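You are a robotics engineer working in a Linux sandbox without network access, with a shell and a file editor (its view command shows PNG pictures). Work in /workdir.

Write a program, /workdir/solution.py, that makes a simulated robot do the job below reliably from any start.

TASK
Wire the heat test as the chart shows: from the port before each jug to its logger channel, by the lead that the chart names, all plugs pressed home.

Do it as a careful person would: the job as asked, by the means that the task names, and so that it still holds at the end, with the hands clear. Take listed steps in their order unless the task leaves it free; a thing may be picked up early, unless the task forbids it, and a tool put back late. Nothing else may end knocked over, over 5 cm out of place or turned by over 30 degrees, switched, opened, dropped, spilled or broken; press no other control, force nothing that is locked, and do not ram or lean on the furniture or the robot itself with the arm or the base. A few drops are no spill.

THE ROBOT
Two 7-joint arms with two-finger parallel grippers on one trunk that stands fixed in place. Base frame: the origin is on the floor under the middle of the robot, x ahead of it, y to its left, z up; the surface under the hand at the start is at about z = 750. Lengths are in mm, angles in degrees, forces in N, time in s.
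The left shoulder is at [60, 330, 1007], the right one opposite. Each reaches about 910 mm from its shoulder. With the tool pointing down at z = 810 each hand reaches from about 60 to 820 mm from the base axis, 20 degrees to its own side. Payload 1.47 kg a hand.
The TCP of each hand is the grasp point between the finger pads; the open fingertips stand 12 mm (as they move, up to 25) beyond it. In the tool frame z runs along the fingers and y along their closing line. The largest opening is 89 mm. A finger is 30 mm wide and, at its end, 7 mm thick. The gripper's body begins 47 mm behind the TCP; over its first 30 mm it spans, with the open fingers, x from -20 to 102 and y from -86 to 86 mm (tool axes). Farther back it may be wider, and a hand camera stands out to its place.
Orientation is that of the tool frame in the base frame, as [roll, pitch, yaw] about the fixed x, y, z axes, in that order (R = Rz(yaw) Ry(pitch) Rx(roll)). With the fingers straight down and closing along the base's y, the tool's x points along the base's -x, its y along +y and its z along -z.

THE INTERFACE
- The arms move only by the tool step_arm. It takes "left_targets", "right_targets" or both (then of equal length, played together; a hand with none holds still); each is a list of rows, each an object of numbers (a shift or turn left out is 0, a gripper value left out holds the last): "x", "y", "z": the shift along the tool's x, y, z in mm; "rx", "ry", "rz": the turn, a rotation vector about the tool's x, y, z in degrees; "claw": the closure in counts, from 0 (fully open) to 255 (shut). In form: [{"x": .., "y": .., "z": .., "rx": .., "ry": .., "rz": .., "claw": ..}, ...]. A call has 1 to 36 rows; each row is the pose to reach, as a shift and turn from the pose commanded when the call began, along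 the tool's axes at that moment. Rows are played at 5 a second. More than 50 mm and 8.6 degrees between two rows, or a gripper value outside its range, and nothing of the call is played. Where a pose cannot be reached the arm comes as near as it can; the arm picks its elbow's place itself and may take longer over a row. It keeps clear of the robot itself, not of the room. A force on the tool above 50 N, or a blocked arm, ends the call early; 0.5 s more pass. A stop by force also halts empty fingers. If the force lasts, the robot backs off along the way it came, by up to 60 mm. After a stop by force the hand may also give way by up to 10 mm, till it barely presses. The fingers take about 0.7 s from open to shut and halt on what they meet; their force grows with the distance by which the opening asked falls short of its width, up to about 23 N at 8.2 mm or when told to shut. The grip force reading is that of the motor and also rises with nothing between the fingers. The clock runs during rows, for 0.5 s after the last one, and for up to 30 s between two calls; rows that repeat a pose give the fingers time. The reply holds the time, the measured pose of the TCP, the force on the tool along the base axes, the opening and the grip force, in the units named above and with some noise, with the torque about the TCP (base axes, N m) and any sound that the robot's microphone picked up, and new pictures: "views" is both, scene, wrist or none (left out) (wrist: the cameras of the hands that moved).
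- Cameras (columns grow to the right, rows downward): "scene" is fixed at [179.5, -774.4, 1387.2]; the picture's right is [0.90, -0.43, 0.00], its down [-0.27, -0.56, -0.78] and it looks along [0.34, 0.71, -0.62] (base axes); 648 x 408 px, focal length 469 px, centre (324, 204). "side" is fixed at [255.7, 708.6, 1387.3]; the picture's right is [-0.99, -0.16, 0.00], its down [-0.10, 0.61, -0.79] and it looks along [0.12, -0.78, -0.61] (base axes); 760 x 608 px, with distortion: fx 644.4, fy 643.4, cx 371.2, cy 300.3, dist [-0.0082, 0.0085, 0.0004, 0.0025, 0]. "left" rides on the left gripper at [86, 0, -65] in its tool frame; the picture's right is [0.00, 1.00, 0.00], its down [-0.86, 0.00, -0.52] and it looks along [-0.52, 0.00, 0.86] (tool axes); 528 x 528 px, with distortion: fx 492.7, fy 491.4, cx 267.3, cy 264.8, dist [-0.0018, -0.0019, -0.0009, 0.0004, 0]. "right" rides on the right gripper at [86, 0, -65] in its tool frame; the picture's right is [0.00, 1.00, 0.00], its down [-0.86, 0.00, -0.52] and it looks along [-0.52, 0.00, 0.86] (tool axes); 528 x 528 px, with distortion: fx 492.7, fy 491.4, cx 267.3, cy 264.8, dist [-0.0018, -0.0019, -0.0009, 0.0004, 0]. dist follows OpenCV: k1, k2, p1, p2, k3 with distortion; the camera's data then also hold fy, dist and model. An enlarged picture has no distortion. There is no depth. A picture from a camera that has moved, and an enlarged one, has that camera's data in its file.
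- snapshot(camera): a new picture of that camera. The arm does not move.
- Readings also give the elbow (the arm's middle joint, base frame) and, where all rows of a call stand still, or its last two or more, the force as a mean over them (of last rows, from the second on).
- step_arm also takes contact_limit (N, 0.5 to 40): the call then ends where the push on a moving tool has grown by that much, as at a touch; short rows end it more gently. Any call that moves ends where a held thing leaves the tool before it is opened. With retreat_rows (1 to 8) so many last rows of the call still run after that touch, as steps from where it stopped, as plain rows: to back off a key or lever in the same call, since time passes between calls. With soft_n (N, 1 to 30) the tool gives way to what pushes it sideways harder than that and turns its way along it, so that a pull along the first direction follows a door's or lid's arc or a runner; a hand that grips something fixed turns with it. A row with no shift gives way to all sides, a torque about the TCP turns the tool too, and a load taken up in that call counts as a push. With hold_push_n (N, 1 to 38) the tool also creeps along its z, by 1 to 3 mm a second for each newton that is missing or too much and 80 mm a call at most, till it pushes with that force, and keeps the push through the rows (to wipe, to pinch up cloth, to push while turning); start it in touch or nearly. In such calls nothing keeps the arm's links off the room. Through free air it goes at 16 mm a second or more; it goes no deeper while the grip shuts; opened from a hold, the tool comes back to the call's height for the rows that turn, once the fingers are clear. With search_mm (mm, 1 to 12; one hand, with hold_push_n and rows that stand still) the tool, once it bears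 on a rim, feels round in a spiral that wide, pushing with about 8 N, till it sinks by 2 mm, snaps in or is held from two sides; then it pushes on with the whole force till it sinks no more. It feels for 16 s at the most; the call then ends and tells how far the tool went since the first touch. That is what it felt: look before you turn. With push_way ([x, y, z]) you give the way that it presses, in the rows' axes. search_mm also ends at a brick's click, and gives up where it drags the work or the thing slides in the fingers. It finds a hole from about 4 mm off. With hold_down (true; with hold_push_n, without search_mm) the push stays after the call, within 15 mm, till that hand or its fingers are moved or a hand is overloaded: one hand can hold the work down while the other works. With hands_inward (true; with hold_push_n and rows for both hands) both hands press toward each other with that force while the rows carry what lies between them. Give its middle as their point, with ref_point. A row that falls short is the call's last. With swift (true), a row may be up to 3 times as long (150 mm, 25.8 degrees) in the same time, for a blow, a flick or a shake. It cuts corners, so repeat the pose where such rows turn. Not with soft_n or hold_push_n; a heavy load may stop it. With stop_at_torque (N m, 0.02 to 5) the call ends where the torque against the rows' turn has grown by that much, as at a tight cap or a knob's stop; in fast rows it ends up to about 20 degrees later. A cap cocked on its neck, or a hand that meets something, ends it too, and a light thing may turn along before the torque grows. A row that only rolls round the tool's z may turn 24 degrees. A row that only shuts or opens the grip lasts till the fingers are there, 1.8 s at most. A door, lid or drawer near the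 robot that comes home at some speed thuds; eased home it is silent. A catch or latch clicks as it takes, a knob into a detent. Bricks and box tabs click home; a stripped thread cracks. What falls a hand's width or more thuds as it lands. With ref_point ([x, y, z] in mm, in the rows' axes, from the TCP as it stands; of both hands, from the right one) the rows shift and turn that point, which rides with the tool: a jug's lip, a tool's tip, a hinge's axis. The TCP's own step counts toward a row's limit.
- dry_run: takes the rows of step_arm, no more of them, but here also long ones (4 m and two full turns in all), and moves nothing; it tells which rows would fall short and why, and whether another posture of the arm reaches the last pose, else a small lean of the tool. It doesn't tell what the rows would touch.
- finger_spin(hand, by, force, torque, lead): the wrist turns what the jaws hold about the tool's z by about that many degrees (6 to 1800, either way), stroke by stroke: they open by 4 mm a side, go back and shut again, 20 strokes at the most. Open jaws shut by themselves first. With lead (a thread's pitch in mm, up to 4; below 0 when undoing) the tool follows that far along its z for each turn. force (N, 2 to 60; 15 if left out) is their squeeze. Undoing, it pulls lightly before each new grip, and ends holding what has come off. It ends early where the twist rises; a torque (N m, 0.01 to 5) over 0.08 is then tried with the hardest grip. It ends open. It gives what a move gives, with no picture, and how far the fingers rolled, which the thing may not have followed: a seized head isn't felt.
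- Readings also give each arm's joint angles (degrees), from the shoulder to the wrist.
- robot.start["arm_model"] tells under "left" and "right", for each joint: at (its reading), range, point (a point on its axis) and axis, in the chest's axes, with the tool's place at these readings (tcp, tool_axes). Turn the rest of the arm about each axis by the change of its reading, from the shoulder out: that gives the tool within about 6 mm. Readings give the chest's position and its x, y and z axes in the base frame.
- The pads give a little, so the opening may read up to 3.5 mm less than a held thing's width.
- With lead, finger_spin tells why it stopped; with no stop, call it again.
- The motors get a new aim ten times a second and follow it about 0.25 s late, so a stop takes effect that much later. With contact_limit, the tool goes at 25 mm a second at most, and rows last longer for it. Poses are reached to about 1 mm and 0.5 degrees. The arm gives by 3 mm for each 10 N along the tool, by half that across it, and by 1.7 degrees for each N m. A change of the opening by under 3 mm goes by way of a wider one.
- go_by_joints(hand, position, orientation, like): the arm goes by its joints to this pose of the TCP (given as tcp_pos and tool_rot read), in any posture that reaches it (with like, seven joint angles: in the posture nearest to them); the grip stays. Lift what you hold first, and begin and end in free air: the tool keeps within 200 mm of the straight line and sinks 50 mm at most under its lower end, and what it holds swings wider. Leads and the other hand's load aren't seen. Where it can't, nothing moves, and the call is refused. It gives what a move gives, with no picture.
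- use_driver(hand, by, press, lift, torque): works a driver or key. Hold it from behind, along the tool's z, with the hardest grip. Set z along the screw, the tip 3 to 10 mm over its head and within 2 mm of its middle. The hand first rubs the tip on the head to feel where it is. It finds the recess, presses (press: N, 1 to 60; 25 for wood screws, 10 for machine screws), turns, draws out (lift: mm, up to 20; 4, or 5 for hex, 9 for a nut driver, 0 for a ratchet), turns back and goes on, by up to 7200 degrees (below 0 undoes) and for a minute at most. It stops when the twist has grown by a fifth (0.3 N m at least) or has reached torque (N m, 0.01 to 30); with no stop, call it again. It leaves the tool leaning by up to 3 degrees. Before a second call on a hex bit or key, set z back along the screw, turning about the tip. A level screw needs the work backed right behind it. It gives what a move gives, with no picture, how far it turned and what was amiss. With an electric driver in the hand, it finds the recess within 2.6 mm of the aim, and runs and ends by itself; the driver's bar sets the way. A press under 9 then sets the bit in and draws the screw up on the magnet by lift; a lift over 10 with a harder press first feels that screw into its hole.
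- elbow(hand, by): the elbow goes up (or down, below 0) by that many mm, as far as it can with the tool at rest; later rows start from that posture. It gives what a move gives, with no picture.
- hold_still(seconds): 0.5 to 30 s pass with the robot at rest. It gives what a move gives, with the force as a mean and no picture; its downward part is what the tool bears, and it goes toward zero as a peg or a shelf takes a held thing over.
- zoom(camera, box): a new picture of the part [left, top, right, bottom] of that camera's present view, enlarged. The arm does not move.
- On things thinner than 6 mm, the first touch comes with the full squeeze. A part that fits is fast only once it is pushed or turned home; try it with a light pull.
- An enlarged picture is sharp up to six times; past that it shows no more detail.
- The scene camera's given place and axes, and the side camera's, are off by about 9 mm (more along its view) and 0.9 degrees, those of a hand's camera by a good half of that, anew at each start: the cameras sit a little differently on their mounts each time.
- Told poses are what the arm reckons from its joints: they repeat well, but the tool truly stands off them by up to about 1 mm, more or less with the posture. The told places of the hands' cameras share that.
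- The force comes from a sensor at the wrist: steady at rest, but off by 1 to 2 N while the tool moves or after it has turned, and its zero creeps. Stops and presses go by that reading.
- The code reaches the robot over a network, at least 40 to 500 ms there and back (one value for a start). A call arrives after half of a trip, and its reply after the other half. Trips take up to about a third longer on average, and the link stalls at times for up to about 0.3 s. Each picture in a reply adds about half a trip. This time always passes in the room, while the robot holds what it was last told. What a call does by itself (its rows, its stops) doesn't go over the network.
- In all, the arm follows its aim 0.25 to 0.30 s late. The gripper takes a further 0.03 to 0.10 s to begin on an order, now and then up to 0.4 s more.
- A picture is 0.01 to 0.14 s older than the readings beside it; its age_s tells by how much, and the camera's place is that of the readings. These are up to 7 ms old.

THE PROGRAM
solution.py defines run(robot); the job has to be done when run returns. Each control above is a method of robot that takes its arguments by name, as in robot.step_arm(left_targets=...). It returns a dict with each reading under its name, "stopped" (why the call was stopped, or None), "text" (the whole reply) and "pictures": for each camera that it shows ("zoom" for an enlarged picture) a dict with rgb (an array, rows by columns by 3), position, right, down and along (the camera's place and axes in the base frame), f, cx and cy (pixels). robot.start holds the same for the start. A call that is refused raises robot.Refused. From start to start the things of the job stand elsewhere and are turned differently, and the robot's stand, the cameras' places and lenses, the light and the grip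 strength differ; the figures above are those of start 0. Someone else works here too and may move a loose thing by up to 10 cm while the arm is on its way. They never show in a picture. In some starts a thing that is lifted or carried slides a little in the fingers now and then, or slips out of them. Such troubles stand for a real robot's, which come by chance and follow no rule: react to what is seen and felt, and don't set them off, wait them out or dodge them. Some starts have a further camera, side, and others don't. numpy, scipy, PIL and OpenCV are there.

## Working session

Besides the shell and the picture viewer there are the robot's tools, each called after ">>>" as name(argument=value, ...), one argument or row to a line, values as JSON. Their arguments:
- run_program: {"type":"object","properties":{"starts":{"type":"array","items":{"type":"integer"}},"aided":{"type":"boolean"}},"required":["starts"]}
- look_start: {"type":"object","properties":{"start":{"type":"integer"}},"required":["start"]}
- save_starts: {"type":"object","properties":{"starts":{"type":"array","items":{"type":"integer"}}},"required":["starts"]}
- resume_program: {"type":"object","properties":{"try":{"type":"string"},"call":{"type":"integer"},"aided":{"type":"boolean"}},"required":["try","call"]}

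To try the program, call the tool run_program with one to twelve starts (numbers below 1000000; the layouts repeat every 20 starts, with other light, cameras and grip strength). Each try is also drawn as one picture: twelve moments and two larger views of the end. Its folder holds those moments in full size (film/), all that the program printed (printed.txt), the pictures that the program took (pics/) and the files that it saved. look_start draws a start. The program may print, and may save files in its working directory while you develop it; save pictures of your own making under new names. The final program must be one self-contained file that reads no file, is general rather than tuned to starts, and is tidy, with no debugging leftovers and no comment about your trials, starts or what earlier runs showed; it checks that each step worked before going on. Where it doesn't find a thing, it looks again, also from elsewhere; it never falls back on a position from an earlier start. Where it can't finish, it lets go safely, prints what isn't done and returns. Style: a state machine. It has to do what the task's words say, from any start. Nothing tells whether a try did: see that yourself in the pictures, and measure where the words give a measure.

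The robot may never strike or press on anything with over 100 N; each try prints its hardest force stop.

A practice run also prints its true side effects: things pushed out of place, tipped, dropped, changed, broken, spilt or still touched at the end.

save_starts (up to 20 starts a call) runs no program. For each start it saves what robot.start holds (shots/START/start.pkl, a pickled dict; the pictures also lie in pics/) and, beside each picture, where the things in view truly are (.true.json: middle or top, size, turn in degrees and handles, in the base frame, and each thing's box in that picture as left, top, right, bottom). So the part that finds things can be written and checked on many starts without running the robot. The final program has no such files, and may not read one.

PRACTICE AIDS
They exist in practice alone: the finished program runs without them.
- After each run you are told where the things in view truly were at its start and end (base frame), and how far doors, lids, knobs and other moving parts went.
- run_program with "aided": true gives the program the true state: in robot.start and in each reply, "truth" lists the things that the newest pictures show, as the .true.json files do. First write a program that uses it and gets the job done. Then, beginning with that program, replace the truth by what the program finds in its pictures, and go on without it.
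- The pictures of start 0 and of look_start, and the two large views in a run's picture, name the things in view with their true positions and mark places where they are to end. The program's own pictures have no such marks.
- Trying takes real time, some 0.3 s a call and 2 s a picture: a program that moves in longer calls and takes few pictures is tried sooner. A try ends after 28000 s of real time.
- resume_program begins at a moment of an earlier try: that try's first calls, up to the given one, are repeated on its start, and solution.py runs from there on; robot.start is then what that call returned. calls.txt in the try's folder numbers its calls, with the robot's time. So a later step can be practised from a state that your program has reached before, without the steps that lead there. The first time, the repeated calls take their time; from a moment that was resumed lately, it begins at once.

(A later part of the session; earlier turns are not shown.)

>>> run_program(
  starts=[1,18,2,4,6,10,13,16],
  aided=true,
)

```text
start 1: the program ran to its end; ended at 485 s after 365 calls; force stops 0; side effects: none; picture: runs/016_start1/film.png
truly, at the start (base frame, mm): yellow lead middle [405.0, 148.0, 753.0]; yellow plug middle [407.0, 432.0, 757.0], turned 178.0 degrees; yellow plug middle [416.0, -136.0, 758.0], turned -5.0 degrees; white lead middle [438.0, -6.0, 754.0]; white plug middle [515.0, 263.0, 757.0], turned 157.0 degrees; white plug middle [429.0, -286.0, 757.0], turned 1.0 degrees; orange lead middle [489.0, 116.0, 753.0]; orange plug middle [497.0, 401.0, 757.0], turned -2.0 degrees; orange plug middle [476.0, -169.0, 757.0], turned 177.0 degrees; purple lead middle [523.0, -11.0, 753.0]; purple plug middle [533.0, 274.0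, 757.0], turned 177.0 degrees; purple plug middle [513.0, -295.0, 757.0], turned -2.0 degrees
truly, at the end (base frame, mm): yellow lead middle [576.0, 162.0, 812.0]; yellow plug middle [589.0, 305.0, 793.0], turned -23.0 degrees; yellow plug middle [617.0, 75.0, 809.0], turned -175.0 degrees; white lead middle [559.0, 63.0, 804.0]; white plug middle [589.0, 195.0, 793.0], turned -58.0 degrees; white plug middle [617.0, -15.0, 809.0], turned -137.0 degrees; orange lead middle [567.0, 22.0, 805.0]; orange plug middle [617.0, 105.0, 809.0], turned -5.0 degrees; orange plug middle [589.0, -135.0, 793.0], turned -155.0 degrees; purple lead middle [613.0, -101.0, 825.0]; purple plug middle [617.0, 15.0, 809.0], turned -23.0 degrees; purple plug middle [589.0, -245.0, 793.0], turned -138.0 degrees
survey read choose 
purple OK; purple OK; orange OK; orange OK; white close_in plan aim pinch lift lay_down choose 
white OK; white OK; yellow OK; yellow OK inspect finish | t 484.6 calls 365 pics 55 {'rip': 4, 'snap': 8} -0.0/1.12 -0.1/1.16 -0.2/1.14 0.1/1.21 0.3/0.63 -0.6/0.76 0.4/1.16 -0.3/1.10

start 18: the program ran to its end; ended at 515 s after 385 calls; force stops 0; side effects: none; picture: runs/016_start18/film.png
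truly, at the start (base frame, mm): yellow lead middle [327.0, 8.0, 753.0]; yellow plug middle [321.0, 293.0, 757.0], turned 1.0 degrees; yellow plug middle [327.0, -277.0, 757.0], turned -180.0 degrees; white lead middle [392.0, -23.0, 754.0]; white plug middle [384.0, 260.0, 757.0], turned 179.0 degrees; white plug middle [471.0, -286.0, 758.0], turned 33.0 degrees; orange lead middle [401.0, -122.0, 753.0]; orange plug middle [434.0, 161.0, 757.0], turned -7.0 degrees; orange plug middle [361.0, -404.0, 757.0], turned 172.0 degrees; purple lead middle [465.0, -30.0, 753.0]; purple plug middle [479.0, 255.0, 757.0], turned -3.0 degrees; purple plug middle [447.0, -314.0, 757.0], turned 176.0 degrees
truly, at the end (base frame, mm): yellow lead middle [549.0, 59.0, 834.0]; yellow plug middle [539.0, 205.0, 793.0], turned -25.0 degrees; yellow plug middle [567.0, -25.0, 809.0], turned 167.0 degrees; white lead middle [537.0, -29.0, 824.0]; white plug middle [539.0, 95.0, 793.0], turned 66.0 degrees; white plug middle [567.0, -115.0, 809.0], turned 104.0 degrees; orange lead middle [529.0, -86.0, 816.0]; orange plug middle [567.0, 5.0, 809.0], turned -6.0 degrees; orange plug middle [539.0, -235.0, 793.0], turned -157.0 degrees; purple lead middle [562.0, -176.0, 842.0]; purple plug middle [567.0, -85.0, 809.0], turned -23.0 degrees; purple plug middle [539.0, -345.0, 793.0], turned -157.0 degrees
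survey read choose 
purple close_in plan aim pinch lift lay_down choose 
purple OK; purple OK; white OK; white close_in plan aim choose 
white OK; orange OK; orange OK; yellow OK; yellow OK inspect finish | t 514.8 calls 385 pics 58 {'rip': 4, 'snap': 8} 1.0/1.08 -1.0/1.16 -1.5/1.10 0.7/0.90 0.5/1.08 -1.4/1.01 -0.8/1.23 0.8/0.96

start 2: the program ran to its end; ended at 685 s after 479 calls; force stops 0; side effects: none; picture: runs/016_start2/film.png
truly, at the start (base frame, mm): yellow lead middle [295.0, -57.0, 753.0]; yellow plug middle [298.0, 228.0, 757.0], turned -1.0 degrees; yellow plug middle [287.0, -342.0, 757.0], turned 178.0 degrees; white lead middle [340.0, -34.0, 753.0]; white plug middle [338.0, 251.0, 757.0], turned 1.0 degrees; white plug middle [338.0, -319.0, 757.0], turned 180.0 degrees; orange lead middle [374.0, 84.0, 753.0]; orange plug middle [361.0, 368.0, 757.0], turned 3.0 degrees; orange plug middle [383.0, -201.0, 757.0], turned -178.0 degrees; purple lead middle [437.0, -72.0, 753.0]; purple plug middle [438.0, 213.0, 757.0], turned 0.0 degrees; purple plug middle [431.0, -357.0, 757.0], turned 179.0 degrees
truly, at the end (base frame, mm): yellow lead middle [480.0, 120.0, 823.0]; yellow plug middle [489.0, 255.0, 793.0], turned -23.0 degrees; yellow plug middle [517.0, 25.0, 809.0], turned -174.0 degrees; white lead middle [485.0, 13.0, 819.0]; white plug middle [489.0, 145.0, 793.0], turned -23.0 degrees; white plug middle [517.0, -65.0, 809.0], turned -175.0 degrees; orange lead middle [462.0, -59.0, 822.0]; orange plug middle [517.0, 55.0, 809.0], turned 14.0 degrees; orange plug middle [489.0, -185.0, 793.0], turned -85.0 degrees; purple lead middle [556.0, -152.0, 847.0]; purple plug middle [517.0, -35.0, 809.0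], turned -39.0 degrees; purple plug middle [489.0, -295.0, 793.0], turned -157.0 degrees; grey spacer middle [570.0, 790.0, 772.0], turned -90.0 degrees; brass guide bush middle [650.0, 660.0, 763.0], turned -90.0 degrees; grey spacer middle [645.0, 790.0, 772.0], turned -90.0 degrees
survey read choose 
purple close_in plan aim pinch lift lay_down choose 
purple OK; purple close_in plan aim pinch lift lay_down choose 
purple OK; orange close_in plan aim pinch lift carry align enter align enter press release verify regrip release verify withdraw choose 
orange close_in plan aim pinch lift lay_down choose 
orange OK; white OK; white OK; yellow OK; yellow OK; orange OK inspect finish | t 684.7 calls 479 pics 70 {'rip': 4, 'snap': 8} 0.4/1.21 -0.7/1.17 -4.2/0.53 3.7/0.62 0.2/1.14 -0.4/0.94 1.8/0.63 0.5/1.24 -0.4/1.17 -0.3/0.91

start 4: the program ran to its end; ended at 529 s after 348 calls; force stops 0; side effects: none; picture: runs/016_start4/film.png
truly, at the start (base frame, mm): yellow lead middle [354.0, 74.0, 753.0]; yellow plug middle [339.0, 358.0, 757.0], turned 3.0 degrees; yellow plug middle [366.0, -211.0, 757.0], turned -178.0 degrees; white lead middle [384.0, -13.0, 753.0]; white plug middle [383.0, 272.0, 757.0], turned 0.0 degrees; white plug middle [381.0, -298.0, 757.0], turned 179.0 degrees; orange lead middle [434.0, -50.0, 753.0]; orange plug middle [435.0, 235.0, 757.0], turned 0.0 degrees; orange plug middle [428.0, -335.0, 757.0], turned 179.0 degrees; purple lead middle [462.0, 75.0, 753.0]; purple plug middle [436.0, 359.0, 757.0], turned 5.0 degrees; purple plug middle [482.0, -209.0, 757.0], turned -176.0 degrees
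truly, at the end (base frame, mm): yellow lead middle [538.0, 117.0, 824.0]; yellow plug middle [539.0, 255.0, 793.0], turned -24.0 degrees; yellow plug middle [567.0, 25.0, 809.0], turned -175.0 degrees; white lead middle [545.0, 10.0, 825.0]; white plug middle [539.0, 145.0, 793.0], turned -24.0 degrees; white plug middle [567.0, -65.0, 809.0], turned 167.0 degrees; orange lead middle [530.0, -47.0, 820.0]; orange plug middle [567.0, 55.0, 809.0], turned -6.0 degrees; orange plug middle [539.0, -185.0, 793.0], turned -157.0 degrees; purple lead middle [609.0, -139.0, 821.0]; purple plug middle [567.0, -35.0, 809.0], turned -11.0 degrees; purple plug middle [539.0, -295.0, 793.0], turned -157.0 degrees; brass guide bush middle [640.0, 660.0, 763.0], turned -90.0 degrees; grey spacer middle [620.0, 790.0, 772.0], turned -90.0 degrees; brass guide bush middle [700.0, 660.0, 763.0], turned -90.0 degrees
survey read choose 
purple OK; purple OK; orange OK; orange OK; white OK; white OK; yellow OK; yellow OK inspect finish | t 529.1 calls 348 pics 52 {'rip': 4, 'snap': 8} -0.8/1.17 -1.9/1.15 -0.6/1.15 -1.6/1.19 -2.0/0.81 -0.7/0.91 -1.6/1.12 -1.2/1.14

start 6: the program ran to its end; ended at 467 s after 344 calls; force stops 0; side effects: none; picture: runs/016_start6/film.png
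truly, at the start (base frame, mm): yellow lead middle [280.0, -89.0, 753.0]; yellow plug middle [285.0, 196.0, 757.0], turned -1.0 degrees; yellow plug middle [270.0, -374.0, 757.0], turned 178.0 degrees; white lead middle [333.0, -92.0, 753.0]; white plug middle [321.0, 193.0, 757.0], turned 2.0 degrees; white plug middle [341.0, -377.0, 757.0], turned -179.0 degrees; orange lead middle [371.0, -5.0, 753.0]; orange plug middle [359.0, 279.0, 757.0], turned 2.0 degrees; orange plug middle [378.0, -290.0, 757.0], turned -179.0 degrees; purple lead middle [423.0, -109.0, 753.0]; purple plug middle [422.0, 176.0, 757.0], turned 0.0 degrees; purple plug middle [419.0, -394.0, 757.0], turned 179.0 degrees
truly, at the end (base frame, mm): yellow lead middle [489.0, 67.0, 825.0]; yellow plug middle [489.0, 205.0, 793.0], turned -24.0 degrees; yellow plug middle [517.0, -25.0, 809.0], turned -176.0 degrees; white lead middle [495.0, -40.0, 826.0]; white plug middle [489.0, 95.0, 793.0], turned -23.0 degrees; white plug middle [517.0, -115.0, 809.0], turned 167.0 degrees; orange lead middle [483.0, -96.0, 820.0]; orange plug middle [517.0, 5.0, 809.0], turned -5.0 degrees; orange plug middle [489.0, -235.0, 793.0], turned -158.0 degrees; purple lead middle [513.0, -198.0, 825.0]; purple plug middle [517.0, -85.0, 809.0], turned -7.0 degrees; purple plug middle [489.0, -345.0, 793.0], turned -158.0 degrees
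survey read choose 
purple OK; purple OK; orange OK; orange OK; white OK; white OK; yellow OK; yellow OK inspect finish | t 466.6 calls 344 pics 52 {'rip': 4, 'snap': 8} 0.3/1.10 -0.2/1.21 0.3/1.11 -0.5/1.22 -0.5/0.91 -0.0/0.89 -0.6/1.21 0.3/1.05

start 10: the program ran to its end; ended at 529 s after 348 calls; force stops 0; side effects: none; picture: runs/016_start10/film.png
truly, at the start (base frame, mm): yellow lead middle [388.0, -65.0, 753.0]; yellow plug middle [381.0, 220.0, 757.0], turned 1.0 degrees; yellow plug middle [391.0, -350.0, 757.0], turned -180.0 degrees; white lead middle [445.0, -47.0, 753.0]; white plug middle [438.0, 237.0, 757.0], turned 1.0 degrees; white plug middle [447.0, -332.0, 757.0], turned -180.0 degrees; orange lead middle [482.0, -62.0, 753.0]; orange plug middle [480.0, 223.0, 757.0], turned 1.0 degrees; orange plug middle [480.0, -347.0, 757.0], turned 179.0 degrees; purple lead middle [516.0, -70.0, 753.0]; purple plug middle [513.0, 215.0, 757.0], turned 1.0 degrees; purple plug middle [514.0, -355.0, 757.0], turned 180.0 degrees
truly, at the end (base frame, mm): yellow lead middle [589.0, 62.0, 826.0]; yellow plug middle [589.0, 205.0, 793.0], turned -23.0 degrees; yellow plug middle [617.0, -25.0, 809.0], turned 167.0 degrees; white lead middle [583.0, -39.0, 817.0]; white plug middle [589.0, 95.0, 793.0], turned -24.0 degrees; white plug middle [617.0, -115.0, 809.0], turned 168.0 degrees; orange lead middle [588.0, -95.0, 822.0]; orange plug middle [617.0, 5.0, 809.0], turned -4.0 degrees; orange plug middle [589.0, -235.0, 793.0], turned -160.0 degrees; purple lead middle [658.0, -189.0, 822.0]; purple plug middle [617.0, -85.0, 809.0], turned -6.0 degrees; purple plug middle [589.0, -345.0, 793.0], turned -158.0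 degrees
survey read choose 
purple OK; purple OK; orange OK; orange OK; white OK; white OK; yellow OK; yellow OK inspect finish | t 529.3 calls 348 pics 52 {'rip': 4, 'snap': 8} -0.6/1.07 -1.5/1.13 0.5/1.12 -1.5/1.16 -0.7/0.95 0.0/1.10 -0.8/1.16 -0.0/1.12

start 13: the program ran to its end; ended at 2576 s after 1315 calls; force stops 0; side effects: none; picture: runs/016_start13/film.png
truly, at the start (base frame, mm): yellow lead middle [346.0, 74.0, 753.0]; yellow plug middle [346.0, 359.0, 757.0], turned 0.0 degrees; yellow plug middle [342.0, -211.0, 757.0], turned 179.0 degrees; white lead middle [387.0, 11.0, 753.0]; white plug middle [381.0, 296.0, 757.0], turned 1.0 degrees; white plug middle [388.0, -274.0, 757.0], turned -180.0 degrees; orange lead middle [422.0, 73.0, 753.0]; orange plug middle [416.0, 358.0, 757.0], turned 1.0 degrees; orange plug middle [424.0, -212.0, 757.0], turned -180.0 degrees; purple lead middle [475.0, 48.0, 753.0]; purple plug middle [481.0, 333.0, 757.0], turned -1.0 degrees; purple plug middle [465.0, -237.0, 757.0], turned 178.0 degrees
truly, at the end (base frame, mm): yellow lead middle [539.0, 166.0, 824.0]; yellow plug middle [539.0, 305.0, 793.0], turned -27.0 degrees; yellow plug middle [567.0, 75.0, 809.0], turned 179.0 degrees; white lead middle [546.0, 59.0, 826.0]; white plug middle [539.0, 195.0, 793.0], turned -27.0 degrees; white plug middle [567.0, -15.0, 809.0], turned -176.0 degrees; orange lead middle [634.0, -14.0, 887.0]; orange plug middle [567.0, 106.0, 809.0], turned -21.0 degrees; orange plug middle [539.0, -135.0, 793.0], turned -171.0 degrees; purple lead middle [528.0, -57.0, 792.0]; purple plug middle [478.0, 205.0, 758.0], turned 3.0 degrees; purple plug middle [539.0, -245.0, 793.0], turned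 -156.0 degrees; brass guide bush middle [640.0, 710.0, 763.0], turned -90.0 degrees; grey spacer middle [620.0, 840.0, 772.0], turned -90.0 degrees
Not done: the yellow lead is not home in channel 2.
Not done: the purple lead is not home in its jug's port.
Not done: the purple lead is not home in channel 4.
survey read choose 
purple close_in plan aim pinch lift carry align enter press release verify regrip release verify regrip press release verify regrip press release verify regrip press release verify regrip press release verify regrip press release verify regrip press release verify regrip press release verify regrip press release verify regrip press release verify regrip press release verify regrip press release verify regrip press release verify regrip press release verify regrip press release verify regrip press release verify regrip release verify regrip press release verify withdraw choose 
orange OK; orange close_in plan aim pinch lift carry align enter press release verify regrip press release verify regrip press release verify regrip press release verify regrip press release verify regrip press release verify regrip press release verify regrip press release verify withdraw choose 
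white OK; white OK; yellow OK; yellow close_in plan aim pinch lift carry align enter press release verify regrip press release verify regrip press release verify regrip press release verify regrip press release verify regrip press release verify regrip press release verify regrip press release verify regrip press release verify regrip press release verify regrip press release verify regrip press release verify regrip press release verify regrip press release verify regrip press release verify regrip release verify regrip press release verify regrip press release verify withdraw choose inspect finish | t 2575.5 calls 1315 pics 92 {'rip': 4, 'snap': 7} 2.5/1.16 3.0/1.15 2.8/1.11 2.1/1.19 2.4/1.20 2.1/1.15 2.3/1.14 2.3/1.16 2.3/1.16 2.8/1.18 2.5/1.17 2.4/1.13 2.7/1.13 2.6/1.17 2.7/1.18 2.3/1.20 2.3/1.20 2.8/1.13 2.6/1.11 -1.1/1.23 2.1/1.09 2.5/1.16 2.6/1.17 2.9/1.14 2.9/1.10 2.1/1.15 2.3/1.13 1.3/1.16 -0.8/0.91 1.5/0.95 -1.0/1.18 3.1/1.10 2.9/1.20 2.6/1.19 3.2/1.14 2.6/1.16 2.8/1.17 2.7/1.18 2.8/1.17 2.9/1.17 2.8/1.18 2.9/1.18 2.7/1.19 3.1/1.19 3.3/1.16 2.8/1.16 3.0/1.10 2.8/1.17 2.7/1.18

start 16: the program ran to its end; ended at 459 s after 344 calls; force stops 0; side effects: none; picture: runs/016_start16/film.png
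truly, at the start (base frame, mm): yellow lead middle [405.0, -52.0, 753.0]; yellow plug middle [404.0, 233.0, 757.0], turned 0.0 degrees; yellow plug middle [401.0, -337.0, 757.0], turned 179.0 degrees; white lead middle [426.0, 77.0, 753.0]; white plug middle [427.0, 362.0, 757.0], turned 0.0 degrees; white plug middle [420.0, -208.0, 757.0], turned 179.0 degrees; orange lead middle [479.0, -23.0, 753.0]; orange plug middle [482.0, 262.0, 757.0], turned -1.0 degrees; orange plug middle [471.0, -308.0, 757.0], turned 178.0 degrees; purple lead middle [525.0, -16.0, 753.0]; purple plug middle [525.0, 269.0, 757.0], turned 0.0 degrees; purple plug middle [521.0, -301.0, 757.0], turned 179.0 degrees
truly, at the end (base frame, mm): yellow lead middle [591.0, 118.0, 824.0]; yellow plug middle [589.0, 255.0, 793.0], turned -21.0 degrees; yellow plug middle [617.0, 25.0, 809.0], turned -178.0 degrees; white lead middle [531.0, 27.0, 877.0]; white plug middle [589.0, 145.0, 793.0], turned -23.0 degrees; white plug middle [617.0, -65.0, 809.0], turned -159.0 degrees; orange lead middle [582.0, -48.0, 819.0]; orange plug middle [617.0, 55.0, 809.0], turned -5.0 degrees; orange plug middle [589.0, -185.0, 793.0], turned -155.0 degrees; purple lead middle [615.0, -151.0, 826.0]; purple plug middle [617.0, -35.0, 809.0], turned -4.0 degrees; purple plug middle [589.0, -295.0, 793.0], turned -156.0 degrees; brass guide bush middle [690.0, 660.0, 763.0], turned -90.0 degrees
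survey read choose 
purple OK; purple OK; orange OK; orange OK; white OK; white OK; yellow OK; yellow OK inspect finish | t 458.7 calls 344 pics 52 {'rip': 4, 'snap': 8} -0.5/1.06 -1.0/1.07 -0.5/1.12 0.3/1.11 -0.4/0.88 -0.7/1.08 0.8/1.12 -0.1/1.15
```

```bash
cd /workdir && wc -l parts/*.py dev/tap.py && cat parts/70_job.py
```

```text
  143 parts/10_geometry.py
  125 parts/20_board.py
  157 parts/30_plugs.py
   96 parts/40_chart.py
  166 parts/50_rig.py
  105 parts/60_plans.py
  486 parts/70_job.py
   70 dev/tap.py
 1348 total
# ---------------------------------------------------------------- the job

# Where a hand's camera looks: target in the board's frame (y toward the hand's own side), distance,
# heading (toward the other side) and slant.
BOARD_LOOKS = [((0, 40, 55), 330, 30, 58), ((0, 60, 55), 300, 40, 25), ((0, 100, 55), 330, 85, 25)]
CHART_LOOKS = [((350, 0, 170), 720, 16, 68), ((350, 0, 190), 700, 6, 58), ((350, 0, 190), 760, 24, 58)]
PLUG_LOOKS = [((-160, 280, 0), 400, 90, 0), ((-160, 410, 0), 420, 90, -12), ((-160, 150, 0), 400, 90, 18)]
STRAY_LOOKS = [((-50, 80, 20), 400, 30, 30), ((-50, 300, 20), 400, 10, 30), ((-110, 200, 20), 440, 60, 45)]
CHECK_LOOK = ((-20, 140, 60), 400, 20, 50)
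READY_LOOK = ((-60, 0, 0), 560, 40, 30)

# Where the pin feels for the socket after each look at it: along the camera's line of sight, and across.
POKES = [[(0, 0), (-2.4, 0), (2.4, 0)],
         [(0, 0), (-1.2, 1.8), (-1.2, -1.8), (1.2, 1.8), (1.2, -1.8), (-4.5, 0), (4.5, 0)],
         [(-2.4, 0), (2.4, 0), (-3.6, 1.8), (-3.6, -1.8), (3.6, 1.8), (3.6, -1.8), (-7, 0), (7, 0)]]
# Places of the open hand at a standing plug, as (ahead, up) from where it would grip one that is home.
# The strokes comb the fingertips past the plug's foot, forth or back.
STAND_OFF, CLEAR_OFF = (-32, 40), (-32, 150)
COMB_STROKES = [[(-4, 10), (-4, -4), (30, -4), (30, 8), (0, 8)], [(0, 12), (32, 12), (32, -4), (-8, -4), (-8, 4)]]
FLUSH = 2.0
PRESS_LIMIT = 27.0
ARM_GIVE = 0.18  # mm for each newton
TRIES_PER_LEAD = 20


class Job:
    """The state machine. Each state does one step, checks it and returns the next state."""

    def __init__(self, robot):
        self.rig = Rig(robot)
        self.hand = None        # the hand at work; the other one is parked
        self.board = None
        self.views = {}         # what was seen, by subject
        self.wiring = {}        # for each lead's colour: its port and its channel
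        self.lanes = {}         # for each lead's colour: its x on the table, in the board's frame
        self.loose = []         # the loose plugs, as last seen
        self.mistaken = []      # what was taken for a plug of the wanted lead, and was none
        self.filled = {}        # for each socket with a plug in it: the hand that put it there
        self.pressed = set()    # those whose plugs were heard or felt to go home
        self.seated = set()     # those whose plugs were then seen to sit flush
        self.tries = Counter()
        self.pinches = Counter()  # since a plug was last lifted, by lead and place on the plug
        # The plug in work: where it is and is to go, and how it is held.
        self.colour = self.plug = self.socket = self.mouth = self.heading = self.grasp = self.held = None

    def run(self):
        state = self.survey
        while state:
            state = state()

    # ------------------------------------------------------------ helpers

    def park(self, hand):
        pose = camera_pose([370, 640 * SIDE[hand], TABLE_Z], 400, -60 * SIDE[hand], 10)
        return self.rig.swing(hand, pose, REST_POSTURE) or self.rig.travel(hand, pose)

    def rise(self):
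        """Bring the working hand up to where it may swing."""
        pose = self.rig.pose(self.hand)
        if pose.place[2] < TABLE_Z + 250:
            self.rig.move(self.hand, pose.shifted((TABLE_Z + 280 - pose.place[2]) * Z), step=25)

    def use(self, hand):
        if self.hand:
            self.rise()
        if self.hand != hand:
            self.park(OTHER[hand])
            self.hand = hand

    def look_pose(self, target, distance, heading, slant):
        target = self.board.to_base(np.multiply(target, [1, SIDE[self.hand], 1]))
        return camera_pose(target, distance, self.board.yaw - heading * SIDE[self.hand], slant)

    def tour(self, hand, looks, opening=OPEN):
        """Put this hand to work and give a view from each of the looks that it reaches."""
        self.use(hand)
        self.rig.swing(hand, self.look_pose(*looks[0]))
        for look in looks:
            if self.rig.travel(hand, self.look_pose(*look), opening=opening, settle=1):
                yield self.rig.look(hand)

    def space(self, loose=()):
        standing = [Plug(None, self.board.to_base(SOCKETS[k]), -Z) for k in self.filled if k != self.socket]
        return Space(self.board, standing + [plug for plug in loose if plug.colour != self.colour])

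    def passable(self, *poses, opening=AJAR):
        return (self.space().admits([self.rig.pose(self.hand), *poses], opening)
                and self.rig.can_move(self.hand, *poses))

    def go(self, *poses, opening):
        return self.passable(*poses, opening=opening) and self.rig.move(self.hand, *poses, opening=opening, settle=1)

    def note_plugs(self, view, heights=(BODY_RADIUS,), tilt=3.0):
        """The loose plugs in this view, the surest first."""
        found = []
        for height, colour in itertools.product(heights, filter(self.open_sockets, self.wiring)):
            spots = self.board.to_base(level_grid(np.arange(-290, 120, 2.0), np.arange(-600, 600, 2.0), height))
            found += find_plugs(view, colour, spots, tilt)
        standing = self.board.to_base(SOCKETS[list(self.filled)] + 15 * Z) - view.place
        found = [plug for plug in distinct(found, -15.0) if plug.score > (0.67 if LEAD_HUES[plug.colour] else 0.82)
                 and (np.linalg.norm(np.cross(standing, unit(plug.at(-15.0) - view.place)), axis=1) > 12).all()]
        self.loose = ([plug for plug in self.loose if not view.shows(plug.at([-46, 30]))]
                      + [plug for plug in found if plug.score > 0.87])
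        return found

    def open_sockets(self, colour):
        return [socket for socket in self.wiring[colour] if socket not in self.seated]

    def levelled(self, plug):
        """The plug laid exactly on the table, or None if it doesn't lie about so."""
        middle, way = self.board.from_base(plug.at(-15.0)), unit(plug.way * [1, 1, 0])
        if middle[2] > BODY_RADIUS + 5 or angle_between(way, plug.way) > 8:
            return None
        return replace(plug, shoulder=self.board.to_base([*middle[:2], BODY_RADIUS]) + 15 * way, way=way)

    def holds(self):
        return -1.5 < self.rig.width(self.hand) - self.grasp.width < 2.5

    def over_socket(self, shift, heading=None):
        """The tool's pose that holds the plug upright, its tip shifted so from the socket's mouth."""
        side = turn(Z, self.heading if heading is None else heading) @ -X
        return holding_pose(self.held, self.mouth + shift, -Z, side)

    def headings(self):
        """The ways in which the hand can point at the socket, clear of the plugs beside it."""
        space = self.space()
        headings = self.board.yaw - SIDE[self.hand] * np.array([32, 42, 24, 15, 52, 5, -10, 65])
        return [heading for heading in headings if space.room(self.over_socket(-15 * Z, heading), 18) > 0.5]

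    def at_plug(self, *places):
        """The tool's poses at these places (ahead, up) from its grip on a plug that is home."""
        return [self.over_socket(turn(Z, self.heading) @ [ahead, 0, up - PIN_LENGTH]) for ahead, up in places]

    def fit_standing(self, view, colour, socket):
        """The plug as it stands in this socket, and by how much it stands proud."""
        mouth = self.board.to_base(SOCKETS[socket])
        plug = fit_plug([view], Plug(colour, mouth + 3 * Z, -Z), np.diag([0.7, 0.7, 10]), [0.3 * X], pin=False)
        return plug, plug.shoulder[2] - mouth[2]

    # ------------------------------------------------------------ states

    def survey(self):
        """Find the board and calibrate the cameras on it; look at the chart and the leads on the way."""
        self.tries["survey"] += 1
        if self.tries["survey"] > 4:
            return self.finish
        views = self.views.setdefault("board", [self.rig.start_view(hand) for hand in SIDE])
        found = find_board(views)
        # Till the board is found, look from well above, farther ahead each time.
        self.board = found or Board(np.array([380.0 + 70 * self.tries["survey"], 0, TABLE_Z + 120]), 0.0)
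        self.views.update(chart=[], leads=[])
        for hand in SIDE:
            self.views["chart"] += self.tour(hand, CHART_LOOKS[:1])
            views += self.tour(hand, BOARD_LOOKS, SURVEY_OPENING)
            self.views["leads"] += self.tour(hand, PLUG_LOOKS[:1], SURVEY_OPENING)
        views += self.views["leads"]
        fit = found and calibrate(views, found)
        if not fit:
            return self.survey
        self.board, self.rig.mounts = fit
        for view in self.views["chart"]:
            view.remount(self.rig.mounts[view.hand])
        return self.read

    def read(self):
        """Read the chart, from further places if need be, and note where each lead lies."""
        labels, ports = (find(self.views["board"], self.board) for find in (channel_labels, port_colours))
        if not labels or ports is None:
            return self.survey
        views = itertools.chain(self.views["chart"], *(self.tour(hand, CHART_LOOKS[1:]) for hand in SIDE))
        self.wiring = next(filter(None, (read_chart(view, self.board, labels, ports) for view in views)), {})
        for view in self.views["leads"]:
            self.note_plugs(view)
        for colour in self.wiring:
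            xs = [self.board.from_base(plug.at(-40.0))[0] for plug in self.loose if plug.colour == colour]
            self.lanes[colour] = np.mean(xs or PLUG_LOOKS[0][0][0])
        return self.choose if self.wiring else self.survey

    def choose(self):
        """Take the lead nearest the board, which is drawn across no other; one that gives trouble waits."""
        waiting = [colour for colour in filter(self.open_sockets, self.wiring) if self.tries[colour] < TRIES_PER_LEAD]
        if not waiting:
            return self.inspect
        self.colour = max(waiting, key=lambda colour: (-(self.tries[colour] // 5), self.lanes[colour]))
        self.tries[self.colour] += 1
        self.loose = [plug for plug in self.loose if self.open_sockets(plug.colour)]
        self.socket = next((socket for socket in self.open_sockets(self.colour) if socket in self.filled), None)
        return self.find if self.socket is None else self.revisit

    def find(self):
        """Look for a loose plug of the lead, its port's end first: on the table, then all round the board."""
        sockets, port = self.open_sockets(self.colour), self.wiring[self.colour][0]
        port_side = np.sign(SOCKETS[port, 1])
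        hands = sorted(SIDE, key=lambda hand: (SIDE[hand] == port_side) != (port in sockets))
        for (looks, *search), hand in itertools.product([(PLUG_LOOKS,), (STRAY_LOOKS, (12, 36, 62), 20)], hands):
            for view in self.tour(hand, looks):
                for plug in self.note_plugs(view, *search):
                    if plug.colour == self.colour and all(
                            np.linalg.norm(plug.shoulder - place) > 15 for colour, place in self.mistaken
                            if colour == self.colour):
                        self.plug, self.views["plug"] = plug, [view]
                        self.socket = sockets[0 if self.board.from_base(plug.shoulder)[1] * port_side > 0 else -1]
                        return self.close_in
        self.mistaken.clear()
        self.tries[self.colour] += 2
        return self.choose

    def close_in(self):
        """Look at the plug from near and from another side, which tells its height and tilt."""
        views, middle, pose = self.views["plug"], self.plug.at(-15.0), Grasp().pose(self.plug)
        ray = unit(middle - views[0].place)
        beside = [pose.shifted(pose.axes @ [0, y, -100]) for y in (65, -65)
                  if self.plug.way[1] * SIDE[self.hand] > 0.5]
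        around = [camera_pose(middle, 300, -heading * SIDE[self.hand], 30) for heading in (85, 45, 0)]
        options = [pose for group in (beside, around) for pose in sorted(
            group, key=lambda pose: -angle_between(ray, middle - pose.to_base(CAMERA_IN_TOOL)))]
        if not any(self.go(pose, opening=AJAR) for pose in options):
            return self.choose
        views.append(self.rig.look(self.hand))
        across = unit(np.cross(Z, self.plug.way))
        shifts = np.array([2 * across, 2 * np.cross(ray, across), 4 * ray])
        plug = fit_plug(views, self.plug, shifts, [4 * Z, 4 * across])
        for tilt in (0, 40, 80, -40) if plug.score < 0.9 else ():
            way = turn(across, tilt) @ self.plug.way
            wide = fit_plug(views, replace(plug, shoulder=middle + 15 * way, way=way), shifts * [[1], [1], [5]],
                            [10 * np.cross(way, across), 20 * across], stiffness=0.001)
            plug = wide if wide.score > plug.score + 0.03 else plug
        if plug.score < (0.65 if LEAD_HUES[self.colour] else 0.8) or colour_of(views[-1], plug) != self.colour:
            self.mistaken.append((self.colour, self.plug.shoulder))
            return self.choose
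        self.plug = self.levelled(plug) or plug
        return self.plan

    def plan(self):
        """Choose a grasp with room to pinch the plug, or at least to drag it, and bring a hand over it."""
        space, plug = self.space(self.loose), self.plug
        leftward = plug.way[1] + self.board.from_base(plug.shoulder)[1] / 500
        for lowest, grasp in itertools.product((3.5, 11), GRASPS):
            if self.pinches[self.colour, grasp.along] >= 2 or any(
                    space.room(grasp.pose(plug, height), grasp.opening) < 0.1 for height in (lowest, 15, 60)):
                continue
            self.grasp, path = grasp, [grasp.pose(plug, 60), grasp.pose(plug, 22)]
            for hand in sorted(SIDE, key=lambda hand: -SIDE[hand] * leftward):
                if self.rig.arms[hand].posture(grasp.pose(plug)) is None:
                    continue
                if hand != self.hand or not self.rig.pose(hand).near(path[0], 300, 50) or not self.passable(*path):
                    self.use(hand)
                    self.rig.swing(hand, path[0].shifted((TABLE_Z + 320 - path[0].place[2]) * Z - 30 * X))
                if self.go(*path, opening=grasp.opening):
                    return self.aim
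        self.tries[self.colour] += 2
        self.pinches.clear()
        return self.choose

    def aim(self):
        """Take a last look from just over the plug."""
        view, up, lying = self.rig.look(self.hand), self.grasp.up(self.plug), self.levelled(self.plug)
        views, rise = ([view], 0.5) if lying else ([self.views["plug"][-1], view], 3)
        plug = fit_plug(views, self.plug, np.diag([2.5, 2.5, rise]), [3 * up, 2 * rise * np.cross(up, self.plug.way)],
                        stiffness=0.001, tail=False)
        if plug.score < 0.7 or colour_of(view, plug) != self.colour:
            return self.choose
        self.plug = self.levelled(plug) or plug
        return self.pinch

    def pinch(self):
        """Lower the fingers round the plug, narrow them so that no cable gets in, touch down and shut them."""
        rig, hand, grasp, up = self.rig, self.hand, self.grasp, self.grasp.up(self.plug)
        self.pinches[self.colour, grasp.along] += 1
        rig.move(hand, grasp.pose(self.plug, 18), grasp.pose(self.plug, 5.5), step=2, contact_limit=3)
        rig.grip(hand, grasp.width + 1.5)
        rig.move(hand, grasp.pose(self.plug, -2), step=1.5, contact_limit=3)
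        if (rig.pose(hand).place - grasp.pose(self.plug).place) @ up > 6:
            return self.drag
        rig.grip(hand, 0)
        if abs(rig.width(hand) - grasp.width) > 1.2:
            return self.back_off
        held = self.plug.within(rig.pose(hand))
        self.held = replace(held, shoulder=held.shoulder * [1, 0, 1], way=unit(held.way * [1, 0, 1]))
        return self.lift

    def drag(self):
        """The fingers came down on something beside the plug: push it aside between them."""
        pose = self.rig.pose(self.hand).shifted(1.0 * Z)
        across = unit(pose.axes[:, 1] * [1, 1, 0])
        middle = self.board.to_base([PLUG_LOOKS[0][0][0], 0, 0])
        across *= np.sign(across @ ((middle - self.plug.shoulder) * [1, 0.1, 0]))
        self.rig.move(self.hand, pose, pose.shifted(30 * across), step=4, contact_limit=8)
        return self.back_off

    def lift(self):
        """Lift the plug; from on or beside the board, bring it out in front of that."""
        pose, (x, _, z) = self.rig.pose(self.hand), self.board.from_base(self.plug.at(-15.0))
        if x < -65:
            path = [pose.shifted(max(58 - z, 10) * Z - 15 * self.plug.way)]
        else:
            path = [pose.shifted(max(125 - z, 10) * Z + ahead * X) for ahead in (0, -130 - x)]
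        self.rig.move(self.hand, *path, step=20)
        if not self.holds():
            return self.back_off
        self.pinches.clear()
        self.tries["looks at the socket"] = 0
        return self.carry if self.grasp.inserts else self.lay_down

    def carry(self):
        """Stand the plug upright in front of its socket and bring it over that."""
        self.mouth, side = self.board.to_base(SOCKETS[self.socket]), SIDE[self.hand]
        before = turn(Z, self.board.yaw) @ [-102 - SOCKETS[self.socket, 0], 10 * side, 60]
        for self.heading in self.headings():
            path = [self.over_socket(before, self.board.yaw - 60 * side),
                    self.over_socket(45 * Z), self.over_socket(22 * Z)]
            if self.passable(*path, self.over_socket(0 * Z)):
                self.rig.move(self.hand, *path, step=25, settle=1)
                return self.align
        return self.lay_down

    def align(self):
        """See how the plug sits in the fingers now, and where the socket is from here."""
        if not self.holds() or not self.rig.pose(self.hand).near(self.over_socket(22 * Z), 10, 5):
            return self.back_off
        view = self.rig.look(self.hand)
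        plug, hinge = self.held.out_of(view.tool), view.tool.axes[:, 1]
        normal = np.cross(hinge, plug.way)
        kept = fit_plug([view], plug, [3 * plug.way, hinge], [normal], pivot=-22.0, tail=False)
        slid = fit_plug([view], plug, [6 * plug.way, hinge, 2 * normal], [normal, 10 * hinge], pivot=-22.0, tail=False)
        plug = slid if slid.score > kept.score + 0.08 else kept
        self.held = plug.within(view.tool)
        if colour_of(view, plug) not in (self.colour, "white"):
            return self.back_off
        if (uv := find_socket(view, self.mouth, 4)) is not None:
            ray = view.rays(uv)
            self.mouth = view.place + ray * ((self.mouth - view.place) @ ray)
        return self.enter

    def enter(self):
        """Feel the pin into the socket."""
        rig, hand = self.rig, self.hand
        for offset in POKES[self.tries["looks at the socket"]]:
            shift = turn(Z, self.heading) @ [*offset, 0]
            above, inside = self.over_socket(shift + 5 * Z), self.over_socket(shift - 8 * Z)
            if not rig.move(hand, above, step=5, contact_limit=6):
                break
            rig.move(hand, above.shifted(-3 * Z), inside, step=1.5, contact_limit=11)
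            if not self.holds():
                return self.back_off
            if rig.pose(hand).place[2] < inside.place[2] + 2.5:
                self.filled[self.socket] = hand
                return self.press
            rig.move(hand, rig.pose(hand).shifted(6 * Z))
        self.tries["looks at the socket"] += 1
        rig.move(hand, self.over_socket(22 * Z), step=10, settle=1)
        return self.align if self.tries["looks at the socket"] < len(POKES) else self.back_off

    def press(self):
        """Push the plug in by steps, giving way sideways so that it cannot jam, till it snaps home."""
        rig, hand = self.rig, self.hand
        snaps, force = rig.sounds["snap"], rig.force(hand)
        for _ in range(16):
            force = rig.nudge(hand, ARM_GIVE * force * [1, 1, 0] - np.clip(0.3 * (PRESS_LIMIT - force[2]), 0, 4) * Z)
            proud = self.held.out_of(rig.pose(hand)).shoulder[2] - self.mouth[2]
            if rig.sounds["snap"] > snaps or not self.holds() or proud < -8:
                break
        if rig.sounds["snap"] > snaps:
            force = rig.nudge(hand, ARM_GIVE * force * [1, 1, 0] - 1.5 * Z)
            self.pressed.add(self.socket)
        elif self.tries["regrips", self.socket] and force[2] > 0.7 * PRESS_LIMIT:
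            self.pressed.add(self.socket)
        rig.nudge(hand, ARM_GIVE * force)
        return self.release

    def release(self):
        """Let go and draw the hand back the way it points."""
        self.rig.grip(self.hand, SNUG + 2)
        self.rig.move(self.hand, *self.at_plug(STAND_OFF), step=20, settle=1)
        return self.verify

    def verify(self):
        """See whether the plug sits flush on its socket."""
        self.plug, proud = self.fit_standing(self.rig.look(self.hand), self.colour, self.socket)
        if self.socket in self.pressed and self.plug.score > 0.4 and proud < FLUSH:
            self.seated.add(self.socket)
            return self.withdraw
        self.tries[self.colour] += 1
        return self.regrip if self.socket in self.filled and self.tries[self.colour] < TRIES_PER_LEAD else self.withdraw

    def withdraw(self):
        """Take the hand up and away from the board."""
        self.rig.move(self.hand, *self.at_plug(CLEAR_OFF), step=20)
        self.rig.travel(self.hand, self.look_pose(*READY_LOOK), opening=OPEN)
        return self.choose

    def revisit(self):
        """Go back to a plug that stands in its socket, but may not be home."""
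        self.use(self.filled[self.socket])
        self.held, self.mouth = Grasp().held(self.colour), self.board.to_base(SOCKETS[self.socket])
        self.rig.swing(self.hand, self.look_pose(*READY_LOOK))
        for self.heading in self.headings():
            if self.go(*self.at_plug(CLEAR_OFF, STAND_OFF), opening=SNUG):
                return self.verify
        return self.choose

    def regrip(self):
        """Take the standing plug afresh. If it is as proud as a cable is thick, comb that out from under it."""
        rig, hand, count = self.rig, self.hand, self.tries["regrips", self.socket]
        self.tries["regrips", self.socket] += 1
        self.grasp, self.held = Grasp(), Grasp().held(self.colour)
        self.mouth = np.r_[self.plug.shoulder[:2], self.board.to_base(SOCKETS[self.socket])[2]]
        proud = max(self.plug.shoulder[2] - self.mouth[2], 0) if self.plug.score > 0.4 else 10
        headings = np.roll(sorted(self.headings(), key=lambda heading: abs(heading - self.board.yaw)), count // 2 * -3)
        strokes = [COMB_STROKES[count % 2], []] if FLUSH < proud < 7 else [[]]
        for stroke, self.heading in itertools.product(strokes, headings):
            path = self.at_plug(STAND_OFF, *stroke, (0, proud))
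            if self.passable(*path, opening=SNUG - 1):
                if rig.move(hand, *path, step=3, opening=SNUG, contact_limit=12):
                    rig.grip(hand, 0)
                break
        if rig.width(hand) < PIN_RADIUS:
            del self.filled[self.socket]
            self.pressed.discard(self.socket)
        return self.press if self.holds() else self.release

    def lay_down(self):
        """Lay the plug on a free spot of the table, its pin outward, to take it afresh."""
        rig, hand, (port, channel) = self.rig, self.hand, self.wiring[self.colour]
        side = np.sign(SOCKETS[port, 1]) * (1 if self.socket == port else -1)
        far = np.clip(400 - abs(SOCKETS[port, 1]), 0, 250) if self.socket == channel and port in self.filled else 250
        now = np.cross(Z, rig.pose(hand).axes[:, 1]) * self.grasp.facing
        wanted = turn(Z, self.board.yaw) @ Y * side
        swing = np.degrees(np.arctan2(np.cross(now, wanted)[2], now @ wanted))
        spots = sorted(itertools.product(range(-215, -100, 15), (0, -40, 40)),
                       key=lambda spot: abs(spot[0] - self.lanes[self.colour]) + abs(spot[1]))
        space = self.space(self.loose)
        for part, (x, y) in itertools.product((1, 0.7, 0.4, 0), spots):
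            way = turn(Z, part * swing) @ unit(now)
            pose = holding_pose(self.held, self.board.to_base([x, side * (far + y), BODY_RADIUS]) + 45 * way, way, Z)
            path = [pose.shifted(70 * Z), pose.shifted(25 * Z)]
            room = min(space.room(pose.shifted(8 * Z + 20 * way), 30), space.room(pose.shifted(8 * Z), 10))
            if room > 3 and self.passable(*path):
                if rig.move(hand, *path, step=25):
                    rig.move(hand, pose.shifted(-8 * Z), step=3, contact_limit=3)
                break
        rig.grip(hand, self.grasp.opening)
        return self.choose

    def back_off(self):
        """After a step that failed: lay down what is still held, else open the fingers; then begin afresh."""
        if not self.holds() or self.rig.pose(self.hand).place[2] < TABLE_Z + 50:
            self.rig.grip(self.hand, max(self.grasp.opening, self.rig.width(self.hand) + 5))
            return self.choose
        raised = self.rig.pose(self.hand).shifted(35 * Z)
        ahead = min(-120 - self.board.from_base(raised.place)[0], 0)
        self.rig.move(self.hand, raised, raised.shifted(ahead * X), step=20)
        return self.lay_down

    def inspect(self):
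        """Look at all plugs. Go back to any that isn't seen in its place, and to all if one was heard to pop."""
        self.tries["inspect"] += 1
        views = [view for hand in (self.hand, OTHER[self.hand]) for view in self.tour(hand, [CHECK_LOOK])]
        popped = self.rig.sounds.pop("pop", 0)
        doubts = set()
        for colour, sockets in self.wiring.items():
            for socket in self.seated.intersection(sockets):
                mouth = self.board.to_base(SOCKETS[socket])
                fits = [self.fit_standing(view, colour, socket) for view in views
                        if view.shows([mouth, mouth + 40 * Z])]
                seen = any(plug.score > 0.4 and proud < 9 for plug, proud in fits)
                if popped or not seen and self.tries["inspect"] == 1:
                    doubts.add(socket)
        self.seated -= doubts
        self.pressed -= doubts
        return self.choose if doubts else self.finish

    def finish(self):
        """Park the hand and tell what is not done."""
        self.rise()
        self.park(self.hand)
        if not self.wiring:
            print("Not done: the board was not found or the chart not read.")
        for colour in self.wiring:
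            for socket in self.open_sockets(colour):
                place = f"channel {socket + 1}" if socket < len(CHANNELS) else "its jug's port"
                print(f"Not done: the {colour} lead is not home in {place}.")


def run(robot):
    Job(robot).run()
```

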